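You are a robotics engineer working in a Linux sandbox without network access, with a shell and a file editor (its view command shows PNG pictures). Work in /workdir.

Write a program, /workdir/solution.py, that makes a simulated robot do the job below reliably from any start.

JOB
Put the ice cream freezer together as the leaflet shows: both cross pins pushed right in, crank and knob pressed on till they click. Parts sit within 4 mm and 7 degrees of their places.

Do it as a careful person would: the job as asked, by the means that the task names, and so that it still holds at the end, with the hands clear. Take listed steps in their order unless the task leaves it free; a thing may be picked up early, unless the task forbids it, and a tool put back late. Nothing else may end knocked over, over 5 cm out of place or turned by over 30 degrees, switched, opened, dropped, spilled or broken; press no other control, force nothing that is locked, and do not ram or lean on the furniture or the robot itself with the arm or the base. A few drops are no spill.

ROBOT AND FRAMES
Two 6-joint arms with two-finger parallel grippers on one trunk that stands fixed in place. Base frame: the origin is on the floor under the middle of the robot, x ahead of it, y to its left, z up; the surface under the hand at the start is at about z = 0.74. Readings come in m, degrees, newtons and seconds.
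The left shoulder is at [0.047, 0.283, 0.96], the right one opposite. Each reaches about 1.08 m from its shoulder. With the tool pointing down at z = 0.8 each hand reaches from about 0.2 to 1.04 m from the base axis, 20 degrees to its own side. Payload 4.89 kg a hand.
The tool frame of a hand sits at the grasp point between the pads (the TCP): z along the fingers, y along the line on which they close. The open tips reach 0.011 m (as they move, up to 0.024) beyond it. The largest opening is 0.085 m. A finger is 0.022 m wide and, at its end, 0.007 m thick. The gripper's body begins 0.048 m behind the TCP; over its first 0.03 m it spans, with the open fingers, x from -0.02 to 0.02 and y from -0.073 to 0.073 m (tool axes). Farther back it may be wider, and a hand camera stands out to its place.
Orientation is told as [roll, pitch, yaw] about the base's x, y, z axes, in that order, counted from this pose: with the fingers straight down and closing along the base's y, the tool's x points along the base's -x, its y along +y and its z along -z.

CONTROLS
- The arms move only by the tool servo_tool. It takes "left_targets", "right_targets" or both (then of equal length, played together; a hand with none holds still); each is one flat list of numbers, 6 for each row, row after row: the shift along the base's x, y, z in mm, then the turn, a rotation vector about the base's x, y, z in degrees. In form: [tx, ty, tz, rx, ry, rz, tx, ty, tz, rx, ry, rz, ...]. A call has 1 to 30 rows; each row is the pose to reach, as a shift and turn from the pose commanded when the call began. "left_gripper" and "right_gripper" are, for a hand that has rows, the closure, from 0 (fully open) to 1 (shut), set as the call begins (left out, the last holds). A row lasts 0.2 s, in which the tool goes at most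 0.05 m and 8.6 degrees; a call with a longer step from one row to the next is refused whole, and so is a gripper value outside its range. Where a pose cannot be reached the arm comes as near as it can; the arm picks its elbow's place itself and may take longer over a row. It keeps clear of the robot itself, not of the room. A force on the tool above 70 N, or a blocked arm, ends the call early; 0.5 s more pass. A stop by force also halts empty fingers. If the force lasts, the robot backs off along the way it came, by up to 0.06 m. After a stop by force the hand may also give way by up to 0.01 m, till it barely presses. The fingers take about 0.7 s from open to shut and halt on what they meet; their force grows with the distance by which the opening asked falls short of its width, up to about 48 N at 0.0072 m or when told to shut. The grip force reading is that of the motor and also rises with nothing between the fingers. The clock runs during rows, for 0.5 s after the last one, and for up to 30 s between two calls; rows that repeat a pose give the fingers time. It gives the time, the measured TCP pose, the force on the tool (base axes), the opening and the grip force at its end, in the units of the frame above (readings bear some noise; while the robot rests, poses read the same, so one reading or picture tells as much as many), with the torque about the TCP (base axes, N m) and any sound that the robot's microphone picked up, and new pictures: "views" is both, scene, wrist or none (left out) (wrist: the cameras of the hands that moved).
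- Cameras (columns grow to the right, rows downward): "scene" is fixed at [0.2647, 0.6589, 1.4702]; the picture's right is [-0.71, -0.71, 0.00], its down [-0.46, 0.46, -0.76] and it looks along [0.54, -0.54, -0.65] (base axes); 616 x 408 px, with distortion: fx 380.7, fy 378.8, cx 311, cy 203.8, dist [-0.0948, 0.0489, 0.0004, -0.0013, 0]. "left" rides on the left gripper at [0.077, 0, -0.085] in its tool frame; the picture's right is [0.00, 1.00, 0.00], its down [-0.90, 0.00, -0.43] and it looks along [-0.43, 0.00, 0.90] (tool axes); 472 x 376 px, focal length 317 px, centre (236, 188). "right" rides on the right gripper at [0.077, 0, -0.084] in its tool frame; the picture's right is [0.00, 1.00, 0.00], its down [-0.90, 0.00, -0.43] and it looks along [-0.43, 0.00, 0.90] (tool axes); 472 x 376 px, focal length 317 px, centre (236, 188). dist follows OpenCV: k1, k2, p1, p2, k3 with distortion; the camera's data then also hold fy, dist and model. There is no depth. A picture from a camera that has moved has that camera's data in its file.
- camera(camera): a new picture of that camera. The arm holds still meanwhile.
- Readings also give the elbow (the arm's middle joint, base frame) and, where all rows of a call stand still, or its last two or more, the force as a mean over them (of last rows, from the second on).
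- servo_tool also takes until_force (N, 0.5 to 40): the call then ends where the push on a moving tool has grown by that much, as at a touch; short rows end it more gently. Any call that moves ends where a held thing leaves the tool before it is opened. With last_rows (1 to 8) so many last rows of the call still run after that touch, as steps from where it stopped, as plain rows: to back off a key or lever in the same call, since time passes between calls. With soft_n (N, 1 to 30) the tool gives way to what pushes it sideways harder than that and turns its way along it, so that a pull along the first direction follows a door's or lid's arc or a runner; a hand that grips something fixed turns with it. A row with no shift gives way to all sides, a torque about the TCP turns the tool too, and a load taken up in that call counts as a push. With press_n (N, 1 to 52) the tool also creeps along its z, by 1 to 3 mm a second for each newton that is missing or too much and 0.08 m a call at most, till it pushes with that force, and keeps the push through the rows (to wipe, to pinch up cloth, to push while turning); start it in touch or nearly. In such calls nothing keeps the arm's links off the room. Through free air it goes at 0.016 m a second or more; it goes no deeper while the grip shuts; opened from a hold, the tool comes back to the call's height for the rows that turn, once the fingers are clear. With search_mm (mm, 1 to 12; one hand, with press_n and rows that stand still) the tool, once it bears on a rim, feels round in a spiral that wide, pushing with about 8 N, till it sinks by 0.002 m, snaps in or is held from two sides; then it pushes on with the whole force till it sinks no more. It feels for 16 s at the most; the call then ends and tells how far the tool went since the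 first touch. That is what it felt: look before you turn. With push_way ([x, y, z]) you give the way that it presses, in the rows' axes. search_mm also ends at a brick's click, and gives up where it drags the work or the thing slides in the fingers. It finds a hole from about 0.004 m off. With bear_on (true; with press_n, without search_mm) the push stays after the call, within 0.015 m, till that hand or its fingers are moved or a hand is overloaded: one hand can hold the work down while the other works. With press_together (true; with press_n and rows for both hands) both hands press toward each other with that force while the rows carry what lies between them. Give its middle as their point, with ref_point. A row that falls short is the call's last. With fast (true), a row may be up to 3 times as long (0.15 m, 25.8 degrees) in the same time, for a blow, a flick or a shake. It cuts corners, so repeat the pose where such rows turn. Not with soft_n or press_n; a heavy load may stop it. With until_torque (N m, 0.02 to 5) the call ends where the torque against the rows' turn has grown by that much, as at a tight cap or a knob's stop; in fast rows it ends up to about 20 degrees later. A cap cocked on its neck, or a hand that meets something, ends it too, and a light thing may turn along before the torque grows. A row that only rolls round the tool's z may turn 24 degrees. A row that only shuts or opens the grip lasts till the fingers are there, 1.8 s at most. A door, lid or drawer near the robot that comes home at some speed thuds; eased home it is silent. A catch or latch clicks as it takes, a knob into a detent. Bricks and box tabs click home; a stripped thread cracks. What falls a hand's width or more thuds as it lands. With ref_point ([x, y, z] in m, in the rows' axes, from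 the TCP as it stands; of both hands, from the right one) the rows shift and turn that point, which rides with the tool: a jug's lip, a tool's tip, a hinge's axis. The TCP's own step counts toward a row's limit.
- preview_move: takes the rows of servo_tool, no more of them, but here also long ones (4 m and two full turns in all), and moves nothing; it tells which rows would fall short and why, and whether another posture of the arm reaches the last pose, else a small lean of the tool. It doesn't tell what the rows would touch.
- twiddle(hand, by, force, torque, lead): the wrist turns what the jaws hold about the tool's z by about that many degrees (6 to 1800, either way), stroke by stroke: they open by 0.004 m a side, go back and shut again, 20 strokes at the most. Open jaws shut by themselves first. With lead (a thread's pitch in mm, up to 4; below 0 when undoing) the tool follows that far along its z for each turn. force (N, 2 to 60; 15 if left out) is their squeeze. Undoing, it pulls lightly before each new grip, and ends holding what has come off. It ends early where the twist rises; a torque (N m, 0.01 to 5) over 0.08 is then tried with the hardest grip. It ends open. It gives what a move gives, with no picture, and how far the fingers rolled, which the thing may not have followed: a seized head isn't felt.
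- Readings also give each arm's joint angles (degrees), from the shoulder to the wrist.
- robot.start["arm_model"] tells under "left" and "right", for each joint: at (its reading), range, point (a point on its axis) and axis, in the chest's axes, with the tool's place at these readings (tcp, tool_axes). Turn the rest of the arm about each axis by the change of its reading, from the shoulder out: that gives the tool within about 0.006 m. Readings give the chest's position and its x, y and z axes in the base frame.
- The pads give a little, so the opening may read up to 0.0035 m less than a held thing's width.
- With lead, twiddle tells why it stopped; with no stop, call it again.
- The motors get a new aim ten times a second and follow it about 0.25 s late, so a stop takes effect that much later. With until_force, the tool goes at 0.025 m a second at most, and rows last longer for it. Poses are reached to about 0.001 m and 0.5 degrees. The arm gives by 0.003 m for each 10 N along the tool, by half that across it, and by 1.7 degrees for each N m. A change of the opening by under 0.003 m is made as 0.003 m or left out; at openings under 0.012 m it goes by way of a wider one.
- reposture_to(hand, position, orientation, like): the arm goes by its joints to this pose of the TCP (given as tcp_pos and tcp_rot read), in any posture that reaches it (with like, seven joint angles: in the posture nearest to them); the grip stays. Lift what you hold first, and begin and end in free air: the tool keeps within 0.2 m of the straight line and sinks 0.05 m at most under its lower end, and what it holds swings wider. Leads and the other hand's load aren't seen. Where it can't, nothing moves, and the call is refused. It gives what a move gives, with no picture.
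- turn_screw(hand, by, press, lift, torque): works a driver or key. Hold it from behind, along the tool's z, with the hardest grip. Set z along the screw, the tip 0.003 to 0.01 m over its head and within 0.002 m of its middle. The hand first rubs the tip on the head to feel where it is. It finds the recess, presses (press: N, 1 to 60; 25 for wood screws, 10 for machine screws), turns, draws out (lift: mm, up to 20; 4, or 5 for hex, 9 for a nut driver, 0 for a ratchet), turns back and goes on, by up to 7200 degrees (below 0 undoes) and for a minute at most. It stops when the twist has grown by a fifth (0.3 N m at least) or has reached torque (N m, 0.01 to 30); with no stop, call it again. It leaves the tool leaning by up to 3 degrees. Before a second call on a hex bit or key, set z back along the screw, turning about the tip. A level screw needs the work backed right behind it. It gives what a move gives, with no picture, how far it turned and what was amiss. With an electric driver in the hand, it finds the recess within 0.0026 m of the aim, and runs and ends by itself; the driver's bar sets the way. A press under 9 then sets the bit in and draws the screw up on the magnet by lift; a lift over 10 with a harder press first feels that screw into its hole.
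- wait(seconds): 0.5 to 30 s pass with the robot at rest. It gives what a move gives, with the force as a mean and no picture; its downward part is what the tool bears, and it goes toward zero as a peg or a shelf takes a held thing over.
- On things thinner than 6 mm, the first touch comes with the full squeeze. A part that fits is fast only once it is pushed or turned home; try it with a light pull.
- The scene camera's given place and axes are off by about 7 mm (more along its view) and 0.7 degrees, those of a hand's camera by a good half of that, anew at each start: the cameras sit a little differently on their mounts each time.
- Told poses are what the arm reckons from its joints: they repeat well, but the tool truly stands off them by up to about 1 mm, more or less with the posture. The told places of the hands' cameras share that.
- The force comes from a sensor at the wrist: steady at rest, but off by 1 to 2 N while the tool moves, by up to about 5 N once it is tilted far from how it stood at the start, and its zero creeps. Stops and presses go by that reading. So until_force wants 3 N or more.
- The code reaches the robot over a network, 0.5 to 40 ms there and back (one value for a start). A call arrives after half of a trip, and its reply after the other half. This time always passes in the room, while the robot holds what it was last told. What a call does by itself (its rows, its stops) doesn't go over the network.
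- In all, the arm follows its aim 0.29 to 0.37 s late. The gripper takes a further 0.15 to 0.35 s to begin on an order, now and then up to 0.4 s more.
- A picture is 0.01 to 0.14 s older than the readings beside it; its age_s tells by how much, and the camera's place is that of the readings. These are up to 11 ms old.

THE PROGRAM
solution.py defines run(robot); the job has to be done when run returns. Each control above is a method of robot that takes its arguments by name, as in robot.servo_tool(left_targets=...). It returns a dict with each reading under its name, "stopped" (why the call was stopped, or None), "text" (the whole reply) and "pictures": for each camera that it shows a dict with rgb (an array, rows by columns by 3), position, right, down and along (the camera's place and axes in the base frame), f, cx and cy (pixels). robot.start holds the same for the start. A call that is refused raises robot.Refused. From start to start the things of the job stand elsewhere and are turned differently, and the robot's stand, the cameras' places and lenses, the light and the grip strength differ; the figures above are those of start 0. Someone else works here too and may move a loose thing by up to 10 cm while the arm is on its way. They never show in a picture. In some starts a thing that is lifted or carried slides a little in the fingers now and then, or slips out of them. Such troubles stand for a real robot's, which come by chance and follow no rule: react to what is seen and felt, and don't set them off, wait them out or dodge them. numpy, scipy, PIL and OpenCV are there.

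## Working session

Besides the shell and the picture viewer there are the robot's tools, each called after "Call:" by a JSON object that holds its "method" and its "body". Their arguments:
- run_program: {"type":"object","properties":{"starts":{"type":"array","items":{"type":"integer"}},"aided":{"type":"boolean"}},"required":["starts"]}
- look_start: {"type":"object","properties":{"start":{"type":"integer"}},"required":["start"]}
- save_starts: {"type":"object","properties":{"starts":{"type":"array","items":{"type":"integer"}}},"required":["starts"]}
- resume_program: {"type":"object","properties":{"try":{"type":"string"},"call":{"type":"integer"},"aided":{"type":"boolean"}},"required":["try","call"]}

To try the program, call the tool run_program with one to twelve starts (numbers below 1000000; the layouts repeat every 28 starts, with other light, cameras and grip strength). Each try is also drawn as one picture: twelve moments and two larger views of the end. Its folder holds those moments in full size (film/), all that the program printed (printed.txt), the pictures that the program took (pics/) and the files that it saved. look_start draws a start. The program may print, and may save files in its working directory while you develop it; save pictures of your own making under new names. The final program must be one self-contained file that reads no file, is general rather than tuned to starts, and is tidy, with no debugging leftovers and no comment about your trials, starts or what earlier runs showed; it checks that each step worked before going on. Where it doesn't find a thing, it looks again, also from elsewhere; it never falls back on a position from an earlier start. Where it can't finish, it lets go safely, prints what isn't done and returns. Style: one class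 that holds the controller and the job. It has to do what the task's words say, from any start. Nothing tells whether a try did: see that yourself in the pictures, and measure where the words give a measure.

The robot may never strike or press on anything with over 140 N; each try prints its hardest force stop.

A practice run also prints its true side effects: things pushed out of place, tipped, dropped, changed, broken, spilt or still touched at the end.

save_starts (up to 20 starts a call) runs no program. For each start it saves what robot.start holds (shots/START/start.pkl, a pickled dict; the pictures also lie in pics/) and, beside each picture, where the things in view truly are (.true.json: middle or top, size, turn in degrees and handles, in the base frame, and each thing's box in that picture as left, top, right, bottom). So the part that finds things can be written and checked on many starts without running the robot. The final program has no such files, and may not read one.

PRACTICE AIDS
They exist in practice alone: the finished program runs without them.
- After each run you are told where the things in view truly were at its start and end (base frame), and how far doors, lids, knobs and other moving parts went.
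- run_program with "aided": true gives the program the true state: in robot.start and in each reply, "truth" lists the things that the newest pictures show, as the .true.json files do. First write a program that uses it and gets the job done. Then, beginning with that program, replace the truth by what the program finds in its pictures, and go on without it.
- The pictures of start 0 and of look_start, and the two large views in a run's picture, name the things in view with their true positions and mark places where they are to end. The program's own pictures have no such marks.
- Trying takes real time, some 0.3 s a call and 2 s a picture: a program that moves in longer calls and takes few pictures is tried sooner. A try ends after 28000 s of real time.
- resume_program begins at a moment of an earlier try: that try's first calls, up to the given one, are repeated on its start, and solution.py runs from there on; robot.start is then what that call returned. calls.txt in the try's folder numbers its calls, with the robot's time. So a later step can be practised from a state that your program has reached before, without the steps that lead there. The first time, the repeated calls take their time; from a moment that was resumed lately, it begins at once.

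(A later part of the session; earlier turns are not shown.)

```bash
cd /workdir; cat src/g_job.py
```

```text
    # ---- handling

    def grip(self, thing, move):
        """Closes the fingers on a thing, unless it turns out to have been moved. Returns whether it is held."""
        self.use(move.hand)
        grasp, planned = move.grasp, thing.pose
        self.travel(within_reach(self.hand, shifted(planned @ grasp.pose @ mm(z=-BACK), UP * 0.1)), MAX_OPENING)
        views = []
        for near in (False, True):
            if near:
                self.travel(thing.pose @ grasp.pose @ mm(z=-BACK), grasp.opening)
            views.append(self.look())
            moved = self.review(views[-1:], thing)
            if not self.track(thing, views[-1:]):
                self.refind(thing)
                return False
            if moved or abs(apply(thing.pose, thing.shape.corners) - apply(planned, thing.shape.corners)).max() > 0.01:
                return False
        self.track(thing, views, (3, 3, 2.5))
        target = thing.pose @ grasp.pose
        if self.go(target @ mm(z=-BACK), target, until_force=5) and gap(self.tool, target)[0] > 3:
            self.go(target @ mm(z=-BACK))
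            raise RuntimeError(f'the fingers met something on the way to the {thing.name}')
        self.set_fingers(0)
        self.note('closed', self.opening * 1000, grasp.width * 1000)
        if abs(self.opening + 0.0007 - grasp.width) > 0.0025:
            self.let_go(grasp.opening)
            raise RuntimeError(f'the fingers missed the {thing.name}')
        view = self.look()
        self.load, self.grasp, self.origin = thing, grasp, SimpleNamespace(**vars(thing))
        self.in_hand = inverse(view.tool) @ thing.pose
        self.in_hand[1, 3] -= apply(self.in_hand, grasp.pivot)[1]
        T = fit(thing.shape, view.tool @ self.in_hand, [view], self.others(thing), GRIPPED, self.grip_frame(view.tool))
        self.note('gripped', agreement(thing.shape, T, [view], self.others(thing))[0], difference(T, view.tool @ self.in_hand))
        self.in_hand = inverse(view.tool) @ T
        return True

    def pick(self, thing, move):
        """Grips a thing and lifts it. Returns whether it is held."""
        if not self.grip(thing, move):
            return False
        thing.carrier, thing.fitted = None, False
        self.go(shifted(self.aim, UP * LIFT), step=0.01)
        self.measure_load(self.look())
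        return True

    def refind(self, thing):
        """Looks for a thing that is not where it was expected."""
        if thing.carrier:
            views = self.look_at(apply(thing.pose, thing.shape.middle), 0.33, 2)
            self.follow(self.things['tub' if thing.fitted else thing.carrier], views)
            if self.track(thing, views):
                return
        self.locate(thing)

    def grip_frame(self, tool):
        """Axes at the held spot: level, along the closing line, and upward."""
        closing = tool[:3, 1]
        level = unit(np.cross(closing, UP))
        return pose(apply(tool @ self.in_hand, self.grasp.pivot), np.stack([level, closing, np.cross(level, closing)], 1))

    def check_hold(self):
        """Notices a part that has slipped out, and where it will have fallen."""
        thing = self.load
        if self.opening > self.grasp.width - 0.0045 and 'left the tool' not in (self.reading['stopped'] or ''):
            return
        self.load = None
        if np.linalg.norm((thing.pose - self.origin.pose)[:2, 3]) < 0.01:
            vars(thing).update(vars(self.origin))
        elif thing.name in ORDER and thing.kind != 'pin' and np.linalg.norm((thing.pose - self.seat(thing)[0])[:2, 3]) < 0.01:
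            self.settle(thing, np.eye(4))
        else:
            thing.lost = True
        self.go(within_reach(self.hand, shifted(self.aim, UP * 0.04)))
        raise RuntimeError(f'the {thing.name} slipped out')

    def measure_load(self, view):
        """Sees whether the held part has slid or turned in the fingers."""
        self.check_hold()
        load, tool = self.load, view.tool
        shape, others, frame = load.shape, self.others(load), self.grip_frame(tool)
        prior = T = tool @ self.in_hand
        overhang = abs(apply(inverse(frame) @ prior, shape.middle)[0])
        spread = SLID + [0, 0, 0, 0, min(8, 600 * overhang), 0]
        if load.kind == 'paddle' and overhang < 0.02:
            spread = np.array([0.1, 0.1, 4, 0.1, 0.1, 0.1])
        steady = agreement(shape, prior, [view], others)[0]
        guess = fit(shape, prior, [view], others, spread, frame, (9, 5, 2.5))
        if agreement(shape, guess, [view], others)[0] > max(steady + 0.08, 0.45):
            T = guess
        if steady < 0.7:
            slides = grid((-3 * spread[0], 3.1 * spread[0]), (-36, 9), 1.5 * spread[0]) / 1000 @ frame[:3, [0, 2]].T
            turned = [frame @ turn(y=angle) @ inverse(frame) @ prior for angle in np.linspace(-4, 4, 21) * spread[4]]
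            T = better_match(shape, T, [(R[:3, :3], apply(R, shape.anchor) + slides) for R in turned],
                             [view], others, spread, frame)
        self.note('load', load.name, steady, *([] if T is prior else [agreement(shape, T, [view], others)[0], difference(inverse(frame) @ T @ mm(*1000 * self.grasp.pivot), inverse(frame) @ prior @ mm(*1000 * self.grasp.pivot))]))
        self.in_hand, load.pose = inverse(tool) @ T, T

    def let_go(self, opening):
        self.load = None
        self.set_fingers(opening)
        self.go(self.aim @ mm(z=-BACK), step=0.015)

    def set_down(self, T):
        thing = self.load
        self.travel(shifted(T, UP * LIFT) @ inverse(self.in_hand))
        self.measure_load(self.look())
        target = T @ inverse(self.in_hand)
        self.go(shifted(target, UP * 0.012), shifted(target, -UP * 0.004), until_force=8 if thing.kind == 'tub' else 4)
        self.note('set', difference(thing.pose, T))
        self.let_go(self.grasp.opening)
        thing.pose = levelled(thing.shape, T, TABLE)
        thing.lost = not self.follow(thing, [self.look()])

    def drag(self, thing):
        """Draws a thing that the fingers cannot take hold of away from its nearest neighbour."""
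        points, cloud = apply(thing.pose, thing.shape.cloud), self.cloud(self.others(thing))
        middle = apply(thing.pose, thing.shape.middle)
        spot = points[(points[:, 2] - 0.1 * np.linalg.norm(points - middle, axis=1)).argmax()]
        away = np.r_[unit(middle[:2] - cloud[cKDTree(cloud[:, :2]).query(middle[:2])[1], :2]) * 0.04, 0]
        if thing.carrier or self.table.inset[cKDTree(self.table.spots).query((middle + away)[:2])[1]] < 0.02:
            raise RuntimeError(f'there is no way to take the {thing.name}')
        hand, tool = self.poke(thing, spot, UP, away)
        self.use(hand)
        self.travel(shifted(tool, UP * 0.02), 0)
        self.go(shifted(tool, -UP * 0.002), until_force=3)
        self.go(shifted(self.aim, away), step=0.004, press_n=4, push_way=[0, 0, -1])
        self.go(shifted(self.aim, UP * 0.03))
        thing.pose, thing.lost = shifted(thing.pose, away), True

    def settle(self, thing, twin):
        """Notes that a part has gone into its seat."""
        thing.pose, thing.fitted = self.seat(thing)[0] @ twin, True
        thing.carrier = GOES_ON[thing.kind] if thing.kind in ('paddle', 'knob') else 'tub'

    def sight_seat(self, thing, view):
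        """Measures the held part and what it goes onto in one picture."""
        self.measure_load(view)
        tub = self.things['tub']
        if not self.track(tub, [view]) and self.review([view]):
            raise RuntimeError('something has been moved')
        if thing.kind in GOES_ON:
            self.track(self.things[GOES_ON[thing.kind]], [view])

    def insert(self, twin):
        """Brings the held part into its seat and lets go."""
        thing = self.load
        free, aim, goal, enough = FITTINGS[thing.kind]
        touch, strokes = {'pin': (3, 5), 'paddle': (4, 3)}.get(thing.kind, (4, 1))
        # A paddle leans a little outward, so that the finger passes the dasher's shaft.
        lean = turn(y=(-1.3 if thing.name.endswith('1') else 1.3) * (thing.kind == 'paddle'))

        def tool_at(out, aside=0):
            seat, way = self.seat(thing)
            return shifted(seat @ lean @ twin @ inverse(self.in_hand), (way * out + aside) / 1000)

        def push(force):
            rest = (self.tool - tool_at(goal))[:3, 3] @ way
            return self.go(shifted(self.aim, -way * rest), step=0.005, until_force=force, soft_n=1)

        self.travel(tool_at(free))
        self.sight_seat(thing, self.look())
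        self.go(tool_at(free), tool_at(aim), until_force=touch)
        self.clicked = False
        for offset in ((0, 0), (0, 0), (1.3, 0), (-1.3, 0), (0, 1.3), (0, -1.3), (2.6, 0), (-2.6, 0)):
            view = self.look()
            self.sight_seat(thing, view)
            way = self.seat(thing)[1]
            across = unit(np.cross(way, view.camera[:3, 2]))
            self.go(tool_at(aim, np.array(offset) @ [np.cross(across, way), across]), until_force=touch)
            for _ in range(strokes):
                if not push(touch) or self.distance_out(thing, twin) < min(enough, goal + 3):
                    break
            if thing.kind not in ('pin', 'paddle') and self.distance_out(thing, twin) < enough + 2:
                push(10)
            self.measure_load(self.look())
            out = self.distance_out(thing, twin)
            self.note('insert', thing.name, out)
            if out < enough:
                self.settle(thing, twin)
                self.let_go(self.release_opening(self.grasp))
                return
            self.go(shifted(self.aim, way * max(0, aim / 1000 - (self.tool - tool_at(0))[:3, 3] @ way)), step=0.01)
        raise RuntimeError(f'the {thing.name} does not go in')

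    def distance_out(self, thing, twin=np.eye(4)):
        """How far (mm) a part's highest-standing corner is out of its seat."""
        seat, way = self.seat(thing)
        return 1000 * ((apply(thing.pose, thing.shape.corners) - apply(seat @ twin, thing.shape.corners)) @ way).max()

    def standing_out(self, thing, views):
        """How far (mm) the pictures show a fitted part out of its seat; None if they do not show it."""
        seat, way = self.seat(thing)
        shape, others = shape_of('paddle ends') if thing.kind == 'paddle' else thing.shape, self.others(thing)
        spread = SEATED + np.r_[2 * abs(way), 0, 0, 0]
        T = fit(shape, thing.pose, views, others, spread)
        if agreement(shape, T, views, others)[0] < 0.7:
            places = apply(thing.pose, shape.anchor) + np.outer(np.arange(0, FITTINGS[thing.kind][1]) / 1000, way)
            T = better_match(shape, T, [(T[:3, :3], places)], views, others, spread)
        score, amount = agreement(shape, T, views, others)
        out = 1000 * (apply(T, shape.middle) - apply(seat, shape.middle)) @ way
        self.note('seated', thing.name, score, amount, out)
        if amount < 0.1 or score < SEEN:
            return None
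        self.relocate(thing, T)
        return out

    def press(self, thing):
        """Presses a part home with the shut fingertips, the crank and the knob until they click."""
        seat, way = self.seat(thing)
        ends = apply(thing.pose, thing.shape.corners[np.linalg.norm(thing.shape.corners[:, :2], axis=1) < 0.015])
        hand, tool = self.poke(thing, ends[ends @ way > (ends @ way).max() - 0.001].mean(0), way)
        home = shifted(tool, way * ((apply(seat, thing.shape.middle) - apply(thing.pose, thing.shape.middle)) @ way))
        self.use(hand)
        self.travel(shifted(tool, way * 0.02), 0)
        self.go(shifted(home, -way * 0.005), until_force=3 if thing.kind == 'pin' else 6)
        out = 1000 * (self.tool - home)[:3, 3] @ way
        for force in (12, 22, 32, 42, 52):
            if thing.kind in CLICKS and not self.clicked:
                self.play([self.aim] * 8, press_n=force, push_way=(-way).tolist())
                out = 1000 * (self.tool - home)[:3, 3] @ way
        self.note('pressed', thing.name, out, self.clicked)
        self.go(shifted(self.aim, way * 0.02), step=0.01)
        thing.pose = shifted(thing.pose, (home - tool)[:3, 3] + way * max(0, out) / 1000)
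        if out > 2.5 or thing.kind in CLICKS and not self.clicked:
            raise RuntimeError(f'the {thing.name} is not home yet')

    def align(self, thing, views):
        """Turns the dasher or the crank in line with the frame's seats. Returns whether it already is."""
        self.track(thing, views)
        period = thing.shape.period
        error = (difference(thing.pose, self.seat(thing)[0])[5] + period / 2) % period - period / 2
        self.note('align', thing.name, error)
        move = abs(error) > 4.5 and self.plan(thing, [(thing.pose @ turn(z=-error), 0)])
        if move and self.grip(thing, move):
            held = self.tool @ self.in_hand
            self.load = None
            self.play([held @ turn(z=-angle) @ inverse(self.in_hand) for angle in np.linspace(0, error, 25)])
            self.relocate(thing, thing.pose @ turn(z=-error))
            self.let_go(self.release_opening(self.grasp))
        return not move

    def put_back(self):
        """Sets whatever the hand holds down on a free spot."""
        thing = self.load
        cloud, options = self.cloud(self.others(thing)), [(np.inf, 0, None)]
        for T, cost in self.stands(thing):
            drop = max(0, 0.002 - headroom(T @ inverse(self.in_hand), self.grasp.opening))
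            T = shifted(T, UP * drop)
            tool = T @ inverse(self.in_hand)
            cost += 200 * drop + max(strain(self.hand, tool), strain(self.hand, shifted(tool, UP * LIFT)))
            if np.isfinite(cost):
                cost += self.crowding(thing, T, self.hand, self.grasp, None, cloud)
                options.append((cost + self.chance.uniform(0, 0.5 * self.setbacks), len(options), T))
        if min(options)[2] is None:
            raise LookupError(f'there is no place to put the {thing.name} down')
        self.set_down(min(options)[2])

    # ---- steps

    def persist(self, step, *arguments):
        """Repeats a step until it reports success."""
        self.setbacks = 0
        for _ in range(24):
            try:
                if self.load:
                    self.check_hold()
                    self.put_back()
                lost = [thing for thing in self.things.values() if thing.lost]
                if lost:
                    self.locate(lost[0])
                elif step(*arguments):
                    return
            except (RuntimeError, self.robot.Refused) as trouble:
                print(f'Trying again: {trouble}')
                self.setbacks += 1
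                if self.setbacks > 8:
                    break
        raise LookupError('too many attempts')

    def place_tub(self):
        """Stands the tub where both hands can work on it, with its label toward the robot."""
        tub = self.things['tub']
        site, blockers = self.work_site()
        self.note('site', site[:2, 3], [thing.name for thing in blockers])
        if site is tub.pose:
            self.travel(tool_pose(tub.pose[:3, 3] + [-0.19, 0, 0.21], 0, 25), MAX_OPENING)
            self.find_label([self.look()])
            return site is tub.pose
        for thing in blockers:
            move = self.plan(thing, self.stands(thing, [SimpleNamespace(shape=tub.shape, pose=site)]))
            if move:
                break
        else:
            thing, move = tub, self.next_move(tub, self.stands(tub) if blockers else [(site, 0)])
        if move is None:
            raise RuntimeError('there is no way to take the tub')
        if self.pick(thing, move):
            self.set_down(move.target)
        return False

    def install(self, name):
        """Takes the next step toward having a part in its seat. Returns whether it is seen to be there."""
        thing = self.things[name]
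        if thing.fitted:
            views = [self.look()]
            if self.standing_out(thing, views) is None:
                views = self.look_at(apply(thing.pose, thing.shape.middle) + UP * 0.05, 0.28, 2)
                self.follow(self.things['tub'], views)
            out = self.standing_out(thing, views)
            if out is None:
                thing.lost = True
                raise RuntimeError(f'the {name} is not in its seat')
            if thing.kind in ('paddle', 'pin') and out > 2.5 or thing.kind in CLICKS and not self.clicked:
                self.press(thing)
                if thing.kind in CLICKS:
                    return False
                out = 0
            if out < 4:
                turning = [other for other in (thing, self.things[thing.carrier]) if other.kind in TURNS_FREELY]
                return all(self.align(other, views) for other in turning)
            if thing.kind in CLICKS:
                raise LookupError(f'the {name} has clicked, but stands out')
        seat, way = self.seat(thing)
        move = self.next_move(thing, [(seat @ twin, 0) for twin in self.twins(thing)], way)
        if move is None:
            self.drag(thing)
        elif self.pick(thing, move):
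            if move.last:
                self.insert(inverse(seat) @ move.target)
            else:
                self.set_down(move.target)
        return False

    def finish(self):
        """Lets go of anything still held and takes the hand clear."""
        def lower():
            self.go(shifted(self.aim, -UP * (self.aim[2, 3] - TABLE)), until_force=5)
            self.let_go(self.grasp.opening)

        for step in (self.put_back, lower, self.park, lambda: self.go(shifted(self.aim, UP * 0.05))):
            try:
                if self.load or step not in (self.put_back, lower):
                    step()
            except (LookupError, RuntimeError, self.robot.Refused) as trouble:
                print(f'While clearing away: {trouble}')

    def run(self):
        to_do = list(ORDER)
        try:
            self.take_stock()
            self.persist(self.place_tub)
            while to_do:
                self.persist(self.install, to_do[0])
                to_do.pop(0)
        except (LookupError, RuntimeError, self.robot.Refused) as trouble:
            print(f'Stopped, because {trouble}. Not fitted: {", ".join(to_do)}.')
        self.finish()


def run(robot):
    FreezerAssembly(robot).run()
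```

```bash
cd /workdir; cat src/c_vision.py
```

```text
# ---------------------------------------------------------------- vision

ORIENTATIONS = 8
ON_TABLE = np.array([30, 30, 0.4, 0.3, 0.3, 30])


def blur(image, sigma):
    return cv2.GaussianBlur(image, (0, 0), sigma)


def ramp(value, none, full):
    return np.clip((value - none) / (full - none), 0, 1)


def colour_maps(rgb):
    """For each material, how like it each pixel is; last, how like the table."""
    smooth = blur(rgb, 0.8)
    red, green, blue = np.log(smooth + 12).transpose(2, 0, 1)
    warm, cold = red - green, blue - green
    yellow = (abs(warm - 0.08) < 0.12) & (cold < -0.28) & (cold > -0.9) & (smooth[..., 1] > 60)
    table_warm, table_cold = (np.median(warm[yellow]), np.median(cold[yellow])) if yellow.mean() > 0.02 else (0.09, -0.6)
    warm, tint = warm - table_warm, cold / table_cold
    maps = np.zeros((BLACK + 2, *warm.shape), np.float32)
    maps[RED] = ramp(warm, 0.4, 0.6) * ramp(tint, 0.9, 0.6)
    maps[BRASS] = ramp(tint, 1.3, 1.7) * ramp(warm, 0.0, 0.06) * ramp(warm, 0.5, 0.35)
    maps[BEECH] = np.where(smooth[..., 0] > 248, ramp(tint, 0.85, 0.6) * ramp(tint, 0.0, 0.15),
                           ramp(warm + 0.12 * ramp(tint, 1, 0), 0.06, 0.1) * ramp(warm, 0.45, 0.32)
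                           * ramp(tint, 0.4, 0.6) * ramp(tint, 1.5, 1.2))
    maps[OAK] = ramp(warm, 0.08, 0.16) * ramp(warm, 0.8, 0.6) * ramp(tint, 0.5, 0.7)
    maps[WALNUT] = ramp(warm, 0.08, 0.2) * ramp(warm, 0.7, 0.55) * ramp(tint, 0.9, 0.6)
    maps[GREY] = maps[STEEL] = ramp(tint, 0.6, 0.35) * ramp(warm, 0.15, 0.05)
    maps[PAPER] = maps[GREY] * ramp(smooth[..., 1], 50, 90)
    maps[BLACK] = 1
    maps[-1] = ramp(abs(warm), 0.12, 0.07) * ramp(abs(tint - 1), 0.45, 0.3)
    return maps


def camera_pose(picture):
    axes = np.stack([picture['right'], picture['down'], picture['along']], 1)
    return pose(picture['position'], Rotation.from_matrix(axes).as_matrix())


def make_view(picture, hand, tool, opening):
    """A hand camera's picture, with what the matching needs."""
    rgb = np.asarray(picture['rgb'], np.float32)
    red, green, blue = np.sqrt(rgb + 8).transpose(2, 0, 1)
    image = np.dstack([blur((red + green + blue) / 1.7, 0.6), blur(2.5 * (red - green), 0.9), blur(blue - green, 0.9)])
    dy, dx = np.gradient(image, axis=(0, 1))
    told = camera_pose(picture)
    floor = max(0.08, 2 * np.median(np.sqrt((dx ** 2 + dy ** 2).sum(2))))
    return SimpleNamespace(hand=hand, tool=tool, opening=opening, told=told, camera=told, image=image, floor=floor,
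                           colours=colour_maps(rgb), focal=picture['f'], free=None, evidence=None, rgb=rgb,
                           centre=np.array([picture['cx'], picture['cy']]) - 0.5)


def mount(view, correction):
    """Applies a camera's mounting correction and masks the fingers."""
    view.camera = view.told @ correction
    fingers = np.zeros(view.image.shape[:2], np.uint8)
    for x, y, z, at in hand_boxes(round(view.opening * 1000))[:12]:
        paint(fingers, view, box(BLACK, x, y, z, at)[0], view.tool)
    view.free = cv2.dilate(fingers, np.ones((9, 9), np.uint8)) == 0
    view.free[[0, 1, -2, -1]] = view.free[:, [0, 1, -2, -1]] = False


def project(view, points):
    local = (points - view.camera[:3, 3]) @ view.camera[:3, :3]
    return local[..., :2] / np.maximum(local[..., 2:], 0.004) * view.focal + view.centre


def paint(mask, view, faces, T):
    points = apply(T, faces)
    ahead = ((points - view.camera[:3, 3]) @ view.camera[:3, 2]).max(1) > 0.02
    for polygon in project(view, points[ahead]):
        cv2.fillConvexPoly(mask, polygon.round().astype(np.int32), 1)


def pixel(view, spots):
    """Row and column of each spot; spots outside land on the picture's masked border."""
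    rows, columns = view.free.shape
    return (np.clip(spots[..., 1] + 0.5, 0, rows - 1).astype(int),
            np.clip(spots[..., 0] + 0.5, 0, columns - 1).astype(int))


def unobstructed(view, points, others):
    """Which points are in the picture and behind neither the fingers nor other things."""
    seen = view.free[pixel(view, project(view, points))]
    eye = view.camera[:3, 3]
    for other in others:
        rays, middle = points - eye, apply(other.pose, other.shape.middle) - eye
        nearest = rays * np.clip(rays @ middle / (rays * rays).sum(1), 0, 1)[:, None]
        near = np.flatnonzero(seen & (np.linalg.norm(nearest - middle, axis=1) < other.shape.radius))
        if len(near):
            back = inverse(other.pose)
            seen[near] = ~hidden(other.shape, apply(back, eye), apply(back, points[near]))
    return seen


def samples(view, shape, T, others):
    """The model's edge samples, their outline flags and its surface samples that this view shows."""
    if not view.free[pixel(view, project(view, apply(T, thinned(shape.cloud, 60))))].any():
        return np.zeros(0, int), np.zeros(0, bool), np.zeros(0, int)
    edge, outline, skin = in_sight(shape, apply(inverse(T), view.camera[:3, 3]))
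    seen = unobstructed(view, apply(T, np.vstack([shape.edge[edge], shape.skin[skin]])), others)
    return edge[seen[:len(edge)]], outline[seen[:len(edge)]], skin[seen[len(edge):]]


def measure_edges(view, points, along, reach):
    """Looks across each model edge for a picture edge, up to reach pixels away.

    Returns the edge's normal and length in the picture and the find's offset and strength.
    """
    spots = project(view, points)
    tangent = project(view, points + along) - spots
    length = np.linalg.norm(tangent, axis=1) + 1e-9
    tangent /= length[:, None]
    normal = tangent[:, ::-1] * [1, -1]
    steps = np.arange(-reach - 1, reach + 1.1, 0.5)
    profile = 0
    for aside in (-1.2, 0, 1.2):
        grid = ((spots + tangent * aside)[:, None] + normal[:, None] * steps[:, None]).astype(np.float32)
        profile = profile + cv2.remap(view.image, grid, None, cv2.INTER_LINEAR, borderMode=cv2.BORDER_REPLICATE) / 3
    slope = np.linalg.norm(profile[:, 2:] - profile[:, :-2], axis=2)
    before, peak, after, steps = slope[:, :-2], slope[:, 1:-1], slope[:, 2:], steps[2:-2]
    strength = ramp(peak, view.floor, view.floor + 0.3) * (peak > before) * (peak >= after)
    best = np.arange(len(spots)), (strength * peak ** 0.3 * np.exp(-2 * (steps / reach) ** 2)).argmax(1)
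    bend = np.minimum(before[best] - 2 * peak[best] + after[best], -1e-6)
    return normal, length, steps[best[1]] + np.clip(0.25 * (before[best] - after[best]) / bend, -0.3, 0.3), strength[best]


def edge_equations(view, shape, T, edge, reach):
    """Normal equations for a step of the shape (base axes) and of the camera (own axes)."""
    points = apply(T, shape.edge[edge])
    normal, length, offset, strength = measure_edges(view, points, shape.along[edge] @ T[:3, :3].T, reach)
    local = apply(inverse(view.camera), points)
    pull = view.focal * np.c_[normal, -(normal * local[:, :2]).sum(1) / local[:, 2]] / local[:, 2:]
    world = pull @ view.camera[:3, :3].T
    jacobian = np.hstack([world / 1000, np.radians(np.cross(points - T[:3, 3], world)),
                          -pull / 1000, -np.radians(np.cross(local, pull))])
    weighted = jacobian.T * strength * np.minimum(length, 6) / 3 / (1 + (offset / (0.3 * reach)) ** 2)
    return weighted @ jacobian, weighted @ offset


def fit(shape, T, views, others, spread=ON_TABLE, frame=None, reaches=(6, 4, 2.5), prior=None):
    """Draws a pose onto the pictures' edges.

    spread is how far (mm, degrees) it may stray from the prior, along and about the axes of frame.
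    """
    prior = T if prior is None else prior
    frame = pose(prior[:3, 3]) if frame is None else frame
    lever = np.eye(6)
    lever[:3, 3:] = np.radians(np.cross(np.eye(3), 1000 * (frame[:3, 3] - prior[:3, 3]))).T
    scaled = np.kron(np.eye(2), frame[:3, :3].T) @ lever / np.reshape(spread, (6, 1))
    stiffness = scaled.T @ scaled
    for reach in reaches:
        edges = [samples(view, shape, T, others)[0] for view in views]
        for _ in range(3):
            matrix, vector = stiffness + 0.2 * np.eye(6), stiffness @ difference(prior, T)
            for view, edge in zip(views, edges):
                if len(edge):
                    m, v = edge_equations(view, shape, T, edge, reach)
                    matrix, vector = matrix + m[:6, :6], vector + v[:6]
            T = stepped(T, np.linalg.solve(matrix, vector))
    return T


def coloured(shape, T, skin):
    """Polished steel mirrors the table, except where it faces up."""
    return skin[(shape.skin_material[skin] != STEEL) | (shape.skin_normal[skin] @ T[2, :3] > 0.7)]


def agreement(shape, T, views, others):
    """How well the pictures bear a pose out (0 to 1), and how many whole views of it they amount to."""
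    edges, colours, amount = np.full(2, 1e-6), np.full(2, 1e-6), 0.0
    for view in views:
        edge, outline, skin = samples(view, shape, T, others)
        if len(edge) < 5:
            continue
        share = len(edge) / len(roughly_in_sight(shape, apply(inverse(T), view.camera[:3, 3]))[0])
        _, length, offset, strength = measure_edges(view, apply(T, shape.edge[edge]),
                                                    shape.along[edge] @ T[:3, :3].T, 3)
        weight = length * np.where(outline, 1, 0.4)
        edges += weight @ (np.minimum(1, 3 * strength) * ramp(abs(offset), 2.2, 0.8)), weight.sum()
        skin = coloured(shape, T, skin)
        if len(skin):
            spots = pixel(view, project(view, apply(T, shape.skin[skin])))
            colours += weight.sum() * np.array([view.colours[(shape.skin_material[skin], *spots)].mean(), 1])
        amount += share
    return edges[0] / edges[1] * (0.5 + 0.5 * min(1, 1.3 * colours[0] / colours[1])) * (amount > 0), amount


def evidence_maps(view):
    """Per pixel, the vote for an edge of each direction and for each material."""
    if view.evidence is None:
        dy, dx = np.gradient(view.image, axis=(0, 1))
        power = (dx ** 2 + dy ** 2).sum(2) + 1e-9
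        twist = ((dx + 1j * dy) ** 2).sum(2) / power
        strength = ramp(np.sqrt(power), view.floor, view.floor + 0.25)
        votes = []
        for k in range(ORIENTATIONS):
            aligned = ramp((twist * np.exp(-2j * np.pi * k / ORIENTATIONS)).real, 0.4, 0.9)
            votes.append(blur(cv2.dilate((aligned * strength).astype(np.float32), np.ones((3, 3), np.uint8)), 1.2))
        votes = np.array(votes) - 0.6 * np.mean(votes, 0) - 0.2
        view.evidence = np.concatenate([votes, 0.5 * view.colours[:-1] - 0.25]).astype(np.float16)
    return view.evidence


def edge_channels(view, points, along):
    tangent = project(view, points + along) - project(view, points)
    return np.round(np.arctan2(tangent[:, 0], -tangent[:, 1]) / np.pi * ORIENTATIONS).astype(int) % ORIENTATIONS


def template(view, shape, T):
    """Points of the shape, from its anchor, with the evidence map and weight of each."""
    edge, _, skin = roughly_in_sight(shape, apply(inverse(T), view.camera[:3, 3]))
    edge, skin = thinned(edge, 70), thinned(coloured(shape, T, skin), 25)
    direction = edge_channels(view, apply(T, shape.edge[edge]), shape.along[edge] @ T[:3, :3].T)
    points = (np.vstack([shape.edge[edge], shape.skin[skin]]) - shape.anchor) @ T[:3, :3].T
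    weights = np.r_[np.full(len(edge), 1 / max(len(edge), 1)), np.full(len(skin), 1 / max(len(skin), 1))]
    return points, np.r_[direction, ORIENTATIONS + shape.skin_material[skin]], weights


def unexplained(view, others):
    """The part of a picture that shows neither the fingers nor these things."""
    taken = np.zeros(view.free.shape, np.uint8)
    for other in others:
        paint(taken, view, other.shape.faces, other.pose)
    return view.free & (cv2.dilate(taken, np.ones((5, 5), np.uint8)) == 0)


def best_voted(shape, trials, views, masks, count, apart):
    """The likeliest distinct poses; a trial is a rotation with nearby places for the shape's anchor."""
    maps = [evidence_maps(view) * mask for view, mask in zip(views, masks)]
    found = []
    for rotation, places in trials:
        T = pose(-rotation @ shape.anchor, rotation)
        votes = np.zeros(len(places))
        for view, evidence in zip(views, maps):
            if view.free[pixel(view, project(view, places[::7]))].any() or len(views) == 1:
                points, channels, weights = template(view, shape, shifted(T, places.mean(0)))
                votes += evidence[(channels, *pixel(view, project(view, places[:, None] + points)))] @ weights
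        found.append((votes.max(), shifted(T, places[votes.argmax()])))
    best = []
    for _, T in sorted(found, key=lambda f: -f[0]):
        if len(best) < count and all(abs(apply(T, shape.corners) - apply(B, shape.corners)).max() > apart for B in best):
            best.append(T)
    return best


def better_match(shape, T, trials, views, others, spread, frame=None):
    """T, unless the pictures clearly favour one of the trials."""
    score, amount = agreement(shape, T, views, others)
    for guess in best_voted(shape, trials, views, [view.free for view in views], 3, 0.003):
        guess = fit(shape, guess, views, others, spread, frame, (9, 5, 2.5))
        better, seen = agreement(shape, guess, views, others)
        if better > max(score + 0.08, 0.45) and seen > max(0.1, 0.5 * amount):
            T, score = guess, better
    return T


def search(shape, rests, spots, views, others, level=TABLE):
    """The best match, as (agreement, pose), of a shape that rests with its anchor over one of the spots."""
    masks = [unexplained(view, others) for view in views]
    hints = [view.colours[shape.material] if shape.material < GREY else 1 - view.colours[-1] for view in views]
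    around = np.ones((7, 7), np.uint8)
    if shape.radius > 0.12:
        spots, around = spots[(np.round(spots / 0.005) % 2 == 0).all(1)], np.ones((61, 61), np.uint8)
    hints = [cv2.dilate(blur(hint * mask, 1), around) - 0.4 * mask for hint, mask in zip(hints, masks)]
    trials = []
    for rest in rests:
        places = np.c_[spots, np.full(len(spots), level + apply(rest, shape.anchor)[2])]
        places = places[sum(hint[pixel(view, project(view, places))] for view, hint in zip(views, hints)) > 0.1]
        period = shape.period if abs(rest[2, 2]) > 0.99 else 360
        rotations = [(turn(z=a) @ rest)[:3, :3] for a in np.arange(0, period or 1, np.clip(0.7 / shape.radius, 6, 15))]
        tiles = places[:, :2] // 0.1 @ [1, 100]
        trials += product(rotations, [places[tiles == tile] for tile in np.unique(tiles)])
    results = [(0.0, 0.0, None)]
    for T in best_voted(shape, trials, views, masks, 6, 0.02):
        T = fit(shape, T, views, others)
        score, amount = agreement(shape, T, views, others)
        results.append((score * amount / (amount + 0.15), score, T))
    return max(results, key=lambda r: r[0])[::2]


def rough_mounting(views):
    """The shift of a camera on its mount that best explains where it sees its own fingers."""
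    shifts = np.array(list(product(np.arange(-10, 10.1, 0.7), np.arange(-10, 10.1, 0.7), range(-16, 17, 2)))) / 1000
    votes = np.zeros(len(shifts))
    for view in views:
        pads = pad_edges(view.opening)
        points, along = apply(view.tool, pads.edge[::2]), pads.along[::2] @ view.tool[:3, :3].T
        dark = blur(cv2.dilate(ramp(view.image[..., 0], 15, 11), np.ones((5, 5), np.uint8)), 1.5)
        spots = pixel(view, project(view, points - (shifts @ view.told[:3, :3].T)[:, None]))
        votes += (evidence_maps(view)[(edge_channels(view, points, along), *spots)] * dark[spots]).sum(1)
    return pose(shifts[votes.argmax()])


def calibrate(views, things, mounting, reaches):
    """Refines one camera's mounting from its fingers and from things seen from several sides."""
    poses = [thing.pose for thing in things]
    for reach in reaches:
        for view in views:
            mount(view, mounting)
        edges = [[samples(view, thing.shape, T, [other for other in things if other is not thing])[0]
                  for view in views] for thing, T in zip(things, poses)]
        for _ in range(3):
            stiffness = np.r_[np.full(3, 5.0), np.full(3, 0.4), np.tile(ON_TABLE, len(things))] ** -2
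            matrix = np.diag(stiffness)
            vector = stiffness * np.concatenate([difference(np.eye(4), mounting)] + [
                difference(thing.pose, T) for thing, T in zip(things, poses)])
            for k, view in enumerate(views):
                view.camera = view.told @ mounting
                m, v = edge_equations(view, pad_edges(view.opening), view.tool, slice(None), reach)
                matrix[:6, :6] += m[6:, 6:]
                vector[:6] += v[6:]
                for i, (thing, T) in enumerate(zip(things, poses)):
                    if len(edges[i][k]):
                        m, v = edge_equations(view, thing.shape, T, edges[i][k], reach)
                        rows = np.r_[6 * i + 6:6 * i + 12, :6]
                        matrix[np.ix_(rows, rows)] += m
                        vector[rows] += v
            steps = np.linalg.solve(matrix, vector).reshape(-1, 6)
            mounting = mounting @ stepped(np.eye(4), steps[0])
            poses = [stepped(T, step) for T, step in zip(poses, steps[1:])]
    return mounting
```

```bash
cd /workdir; cat src/d_plan.py; cat dev/off.py dev/t5.py dev/ed.py
```

```text
# ---------------------------------------------------------------- arm, hand and grasps

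UPPER_ARM, FOREARM = 0.425, 0.392
ROOMY = 0.025


def posture(hand, tools):
    """The arm's posture for one or many tool poses, elbow up."""
    side, across, ahead = SIDE[hand], tools[..., :3, 0], tools[..., :3, 2]
    base = np.array([0.06, 0.42 * side, 0.96])
    wrist = tools[..., :3, 3] - 0.242 * ahead - base
    heading = np.arctan2(wrist[..., 1], wrist[..., 0]) + side * np.arcsin(
        np.minimum(1, 0.134 / np.hypot(wrist[..., 0], wrist[..., 1])))
    outward = np.stack([np.cos(heading), np.sin(heading), 0 * heading], -1)
    normal = np.cross(UP, outward)
    link = unit(np.cross(ahead, normal))
    joint = wrist - 0.1 * link
    return SimpleNamespace(
        base=base, outward=outward, wrist=base + wrist, joint=base + joint,
        forearm_end=base + joint + 0.134 * side * normal,
        span=np.hypot((joint * outward).sum(-1), joint[..., 2]), swing=abs((ahead * normal).sum(-1)),
        roll=side * np.degrees(np.arctan2((np.cross(link, across) * ahead).sum(-1), -(link * across).sum(-1))))


def strain(hand, tools):
    """A cost for awkward postures; infinite where the arm does not get there."""
    arm = posture(hand, tools)
    lean = np.degrees(np.arccos(np.clip(-tools[..., 2, 2], -1, 1)))
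    cost = (lean / 30) ** 2 + 2 * ramp(arm.span, 0.78, 0.806) ** 2 + (arm.roll / 150) ** 2
    return np.where((arm.span < 0.806) & (arm.span > 0.3) & (abs(arm.roll) < 165) & (arm.swing < 0.9), cost, np.inf)


def within_reach(hand, tool):
    """The pose, drawn toward the shoulder as far as the arm needs."""
    for _ in range(40):
        arm = posture(hand, tool)
        if arm.span < 0.81:
            break
        tool = shifted(tool, -arm.outward * (arm.span - 0.809))
    return tool


@lru_cache(None)
def hand_hull(opening_mm):
    """The hand's boxes as arrays, with their corners."""
    boxes = hand_boxes(opening_mm)
    spans = np.array([b[:3] for b in boxes]) / 1000
    frames = np.array([inverse(b[3] @ pose(span.mean(1))) for b, span in zip(boxes, spans)])
    corners = np.vstack([apply(b[3], list(product(*span))) for b, span in zip(boxes, spans)])
    return frames[:, :3, :3].reshape(-1, 3), frames[:, :3, 3].ravel(), np.ptp(spans, axis=2).ravel() / 2, corners


def hand_clearance(tool, opening, cloud):
    """The distance from the hand to the nearest point of the cloud, ROOMY at most."""
    axes, offsets, halves, corners = hand_hull(round(opening * 1000))
    local = (cloud - tool[:3, 3]) @ tool[:3, :3]
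    local = local[((local > corners.min(0) - ROOMY) & (local < corners.max(0) + ROOMY)).all(1)]
    outside = np.maximum(abs(local @ axes.T + offsets) - halves, 0).reshape(-1, 3)
    return np.sqrt(np.einsum('ij,ij->i', outside, outside).min(initial=ROOMY ** 2))


def arm_clearance(hand, tool, cloud):
    """The same for the wrist and the forearm, with the table."""
    arm = posture(hand, tool)
    along = unit(arm.forearm_end - arm.base)
    run = (arm.span ** 2 + UPPER_ARM ** 2 - FOREARM ** 2) / (2 * arm.span)
    elbow = arm.base + run * along + np.sqrt(max(0, UPPER_ARM ** 2 - run ** 2)) * unit(UP - along[2] * along)
    chain = np.array([apply(tool, [0, 0, -0.19]), arm.wrist, arm.joint, arm.forearm_end, elbow])
    radius = 0.075
    nearest = min(ROOMY, chain[:, 2].min() - radius - TABLE)
    cloud = cloud[cloud[:, 2] > chain[:, 2].min() - radius - ROOMY]
    for start, link, thickness in zip(chain, np.diff(chain, axis=0), (0.06, radius, radius, 0.06)):
        offsets = cloud - start
        offsets -= np.clip(offsets @ link / (link @ link), 0, 1)[:, None] * link
        nearest = min(nearest, np.linalg.norm(offsets, axis=1).min(initial=1) - thickness)
    return nearest


def headroom(tools, opening):
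    """The height of the hand's lowest corner over the table."""
    return (tools[..., 2, :3] @ hand_hull(round(opening * 1000))[3].T).min(-1) + tools[..., 2, 3] - TABLE


def grip_site(centre, axes, width, leans=range(-60, 61, 15), depths=(7,), at=np.eye(4), slack=22, cost=0.0, final=True):
    """Grasps on a spot of a part (mm): from above, closing at these azimuths, leaning about the closing line.

    slack is the extra opening on the way in; final says whether the part can be fitted with them.
    """
    return [SimpleNamespace(
        pose=at @ mm(*centre) @ turn(z=axis - 90) @ turn(y=lean) @ DOWN @ mm(z=depth - 1000 * fingertip(width / 1000)),
        width=width / 1000, opening=min(MAX_OPENING, (width + slack) / 1000), pivot=apply(at @ mm(*centre), np.zeros(3)),
        cost=cost + 0.3 * rank, final=final, fits=None)
        for axis, lean, (rank, depth) in product(axes, leans, enumerate(depths))]


@lru_cache(None)
def grasps_of(kind):
    round_about, ends, sides = range(0, 360, 15), (0, 180), (90, 270)
    every_lean, steep = range(-180, 180, 10), range(-50, 51, 10)
    if kind == 'tub':
        return [grasp for stave in range(16) if stave % 8
                for grasp in grip_site((0, 0, 0), ends, 10, range(-30, 31, 10), (14,), slack=30,
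                                       at=turn(z=22.5 * stave) @ mm(81.2, 0, 120) @ turn(y=4.8))]
    if kind == 'can':
        return (grip_site((0, 0, 100), round_about, 78, range(-40, 41, 10), (10,))
                + grip_site((0, 0, 85), round_about, 78, [a for a in range(-120, 121, 15) if abs(a) > 40], (10,), final=False)
                + grip_site((0, 0, -25), round_about, 78, range(-60, 61, 15), (10,), turn(x=180), final=False))
    if kind == 'dasher':
        return grip_site((0, 0, 160), round_about, 9.8, (*steep, -60, 60, -90, 90), (9,), slack=30)
    if kind == 'paddle':
        return [grasp for end, side, lean in product((mm(z=100), turn(x=180)), ends, (30, 40, 50, 60))
                for spot, depth, cost in (((0, 0, -7), 6, 0), ((0, 1.4 - 11 * cos(lean), -9 - 11 * sin(lean)), 0, 2))
                for grasp in grip_site(spot, [0], 14, [lean], [depth], end @ turn(z=side), slack=16, cost=cost)
                + grip_site(spot, [180], 14, [-lean], [depth], end @ turn(z=side), slack=16, cost=cost)]
    if kind == 'lid':
        return grip_site((0, 0, 25), round_about, 29.6, steep, (7, 3))
    if kind == 'frame':
        return (grip_site((0, 0, 15), (90, 270), 47.8, steep, (8, 4))
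                + grip_site((0, 0, 15), (60, 75, 105, 120, 240, 255, 285, 300), 47.8, steep, (8, 4), cost=0.4)
                + [grasp for x in (-50, 50) for grasp in
                   grip_site((x, 0, 9), sides, 21.4, steep, (5,), cost=1, final=False)])
    if kind == 'pin':
        return ([grasp for rank, z in enumerate((-13, -16)) for grasp in
                 grip_site((0, 0, z), range(0, 360, 45), 16.6, every_lean, (5.5, 2), slack=18, cost=0.3 * rank)]
                + grip_site((0, 9, 0), sides, 58, every_lean, (5.5, 3), turn(x=90), slack=14, cost=2, final=False))
    if kind == 'crank':
        return (grip_site((0, 0, 13), sides, 25.4, steep, (8, 4))
                + grip_site((0, 0, 13), (60, 75, 105, 120, 240, 255, 285, 300), 25.4, steep, (8, 4), cost=0.5)
                + [grasp for rank, z in enumerate((21.5, 23.5)) for grasp in
                   grip_site((0, 0, z), ends, 25.4, [a for a in every_lean if 30 <= abs(a) <= 110], (7.5, 4.5),
                             slack=16, cost=0.3 * rank, final=False)]
                + [grasp for side in (90, -90) for grasp in
                   grip_site((33, 0, 0), sides, 8.4, steep, (5,), mm(z=4.4) @ turn(x=side), cost=1, final=False)])
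    if kind == 'knob':
        return (grip_site((0, 0, 33.7), round_about, 28, (*steep, -60, 60, -90, 90), (7, 4), slack=20)
                + grip_site((0, 22.5, 0), sides, 45, every_lean, (6,), turn(x=90), slack=14, cost=2, final=False))
    raise KeyError(kind)


def suits(grasp, shape):
    """Whether the hand gets to this grasp and closes on it without touching the part elsewhere."""
    if grasp.fits is None:
        grasp.fits = (hand_clearance(grasp.pose, grasp.width + 0.004, shape.cloud) > 0
                      and all(hand_clearance(grasp.pose @ mm(z=-back), grasp.opening, shape.cloud) > 0.002
                              for back in (0, 15, 30)))
    return grasp.fits


def line(start, end, step=0.03, angle=7.0):
    change = difference(end, start)
    count = int(max(gap(end, start) / [1000 * step, angle])) + 1
    return [stepped(start, change * k / count) for k in range(1, count + 1)]


def sweep(hand, start, end, pivot, step):
    """Poses that take the pivot (tool frame) straight across, turning the way round that the wrist allows."""
    spin = Rotation.from_matrix(end[:3, :3] @ start[:3, :3].T)
    _, _, z, w = spin.as_quat()
    short = (2 * np.degrees(np.arctan2(z, w)) + 180) % 360 - 180
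    lean = Rotation.from_matrix(turn(z=-short)[:3, :3] @ spin.as_matrix()).as_rotvec(degrees=True)
    a, b = apply(start, pivot), apply(end, pivot)
    for yaw in (short, short - np.copysign(360, short)):
        count = int(max(np.linalg.norm(b - a) / step, np.hypot(yaw, np.linalg.norm(lean)) / 7)) + 1
        poses = []
        for t in np.arange(1, count + 1) / count:
            rotation = (turn(z=yaw * t) @ turn(*lean * t) @ start)[:3, :3]
            poses.append(within_reach(hand, pose(a + (b - a) * t - rotation @ pivot, rotation)))
        arm = posture(hand, np.array([start] + poses))
        if abs(np.diff(arm.roll)).max() < 45 and abs(arm.roll[1:]).max() < 173 and arm.swing.max() < 0.94:
            return poses
    return None


# offline stub of the robot with perfect perception
from lib import *
import json
exec(''.join(open(f).read() for f in sorted(glob.glob('/workdir/src/[e-z]_*.py'))))
def rpy(T): return Rotation.from_matrix(T[:3,:3]@DOWN[:3,:3].T).as_euler('xyz',degrees=True)
def desc(T): return f"({T[0,3]:.2f},{T[1,3]:.2f} lean {np.degrees(np.arccos(-T[2,2].clip(-1,1))):.0f} yaw {rpy(T)[2]:.0f})"
VERB=os.environ.get('V')
class Off(FreezerAssembly):
    def __init__(s):
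        st={'pictures':{h:dict(right=[1,0,0],down=[0,1,0],along=[0,0,1],position=[0,0,0]) for h in SIDE}}
        s.reading=st
        for h in SIDE: s.put(h,tool_pose((0.42,0.6*SIDE[h],1.12)),MAX_OPENING)
        super().__init__(SimpleNamespace(start=st,Refused=ZeroDivisionError)); s.rows=0; s.log=[]; s.want=None
    def put(s,h,T,w): s.reading.update({h+'_tcp_pos':T[:3,3],h+'_tcp_rot':rpy(T),h+'_width':w,h+'_wrist_force':[0,0,0],'stopped':None})
    def play(s,poses,opening=None,**k):
        if not poses: return False
        w=s.opening if opening is None else opening
        if opening==0 and s.want: w=s.want.width-0.0007
        for a,b in zip([s.aim]+poses,poses): assert gap(a,b)[0]<=50 and gap(a,b)[1]<=8.6,gap(a,b)
        if posture(s.hand,np.array(poses)).span.max()>0.814: s.log.append('OUT OF REACH')
        s.rows+=len(poses); s.put(s.hand,poses[-1],w); s.aim=poses[-1]
        if 'press_n' in k: s.clicked=True
        if s.load: s.load.pose=s.tool@s.in_hand
        return False
    def look(s): return SimpleNamespace(tool=s.aim,camera=s.aim@mm(77,0,-85)@turn(y=-25.5))
    def review(s,*a): pass
    def survey(s,*a): return []
    def track(s,*a,**k): return True
    def find_label(s,*a): return True
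    def standing_out(s,*a): return 0.0
    def measure_load(s,*a): pass
    def take_stock(s): pass
    def grip(s,t,m,*a,**k): s.want=m.grasp; r=super().grip(t,m,*a,**k); s.want=None; return r
    def drag(s,t): s.log.append('DRAG '+t.name); super().drag(t); t.lost=False
    def note(s,*a):
        if a[0]=='plan': s.log.append(f'{a[1]}[{a[4][0]}{a[2]} {a[3]:.1f}]'+(desc(a[5])+desc(a[6]) if VERB else ''))
        if a[0]=='site': s.log.append(f'site{a[1].round(2)}{a[2] or ""}')
def fit(shape,T,*a,**k): return T
def agreement(*a): return 1,1
def from_state(f):
    state,snap,n=load(f); j=Off(); j.table=state['table']
    for name,(T,fitted,lost,c) in snap.items(): j.add(name,T,c if isinstance(c,str) else None); vars(j.things[name]).update(fitted=fitted,lost=lost)
    return j
from off import *
import re
def layout(st):
    TR={}
    for c in ['scene','right','left']:
        for t in json.load(open(f'../shots/{st}/pics/000_{c}.true.json'))['things']: TR[t['name'].split()[-1],tuple(t['centre'])]=t
    j=Off()
    rng=np.random.default_rng(st); n={}
    for (k,_),t in TR.items():
        if k in('holder','leaflet'): continue
        P=truepose(k,t); T=P[0]
        if T is None: R=turn(z=rng.uniform(0,360))@shape_of(k).rests[0]; T=shifted(R,np.r_[(t['centre']-apply(R,[0,0,0.0225]))[:2],0.74])
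        n[k]=n.get(k,0)+1; j.add(k+(f' {n[k]}' if k in('pin','paddle') else ''),T,'holder' if k=='paddle' else None)
    a,b=j.things['paddle 1'].pose,j.things['paddle 2'].pose; j.add('holder',pose((*(a+b)[:2,3]/2,0.74),a[:3,:3]))
    c=np.vstack([apply(t.pose,t.shape.corners) for t in j.things.values()]); ty=j.things['tub'].pose[1,3]
    lf=[t for (k,_),t in TR.items() if k=='leaflet']; cy=j.things['frame'].pose[1,3]
    j.add('leaflet',pose((max(0.97,c[c[:,1]<-0.15,0].max()+0.02),min(-0.23,ty-0.33),0.74))@turn(z=-90))
    sp=grid((0.59,1.2),(-0.62,0.68),0.005); j.table=SimpleNamespace(spots=sp,inset=np.minimum(sp[:,0]-0.59,np.minimum(sp[:,1]+0.62,0.68-sp[:,1])))
    return j
VERB=os.environ.get('V')
if __name__=='__main__':
  for st in map(int,sys.argv[1:]):
    j=layout(st); t0=time.time(); j.run(); print(st,f'{time.time()-t0:.0f}s rows {j.rows}',' '.join(j.log if VERB or os.environ.get('A') else [x for x in j.log if not re.search(r'\[[lr]0 [0-4]\.',x)]),flush=True)

def P(f): return '/workdir/src/'+{'a':'a_head','b':'b_models','c':'c_vision','d':'d_plan','e':'e_job','f':'f_job','g':'g_job'}[f]+'.py' if len(f)==1 else f
def sub(f,a,b,n=1):
    f=P(f); s=open(f).read(); assert s.count(a)==1 or n==0 and a in s,(f,s.count(a),a); open(f,'w').write(s.replace(a,b))
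def between(f,a,b,new):
    f=P(f); s=open(f).read(); assert s.count(a)==1,(s.count(a),a); i=s.index(a); k=s.index(b,i); open(f,'w').write(s[:i]+new+s[k:])
```

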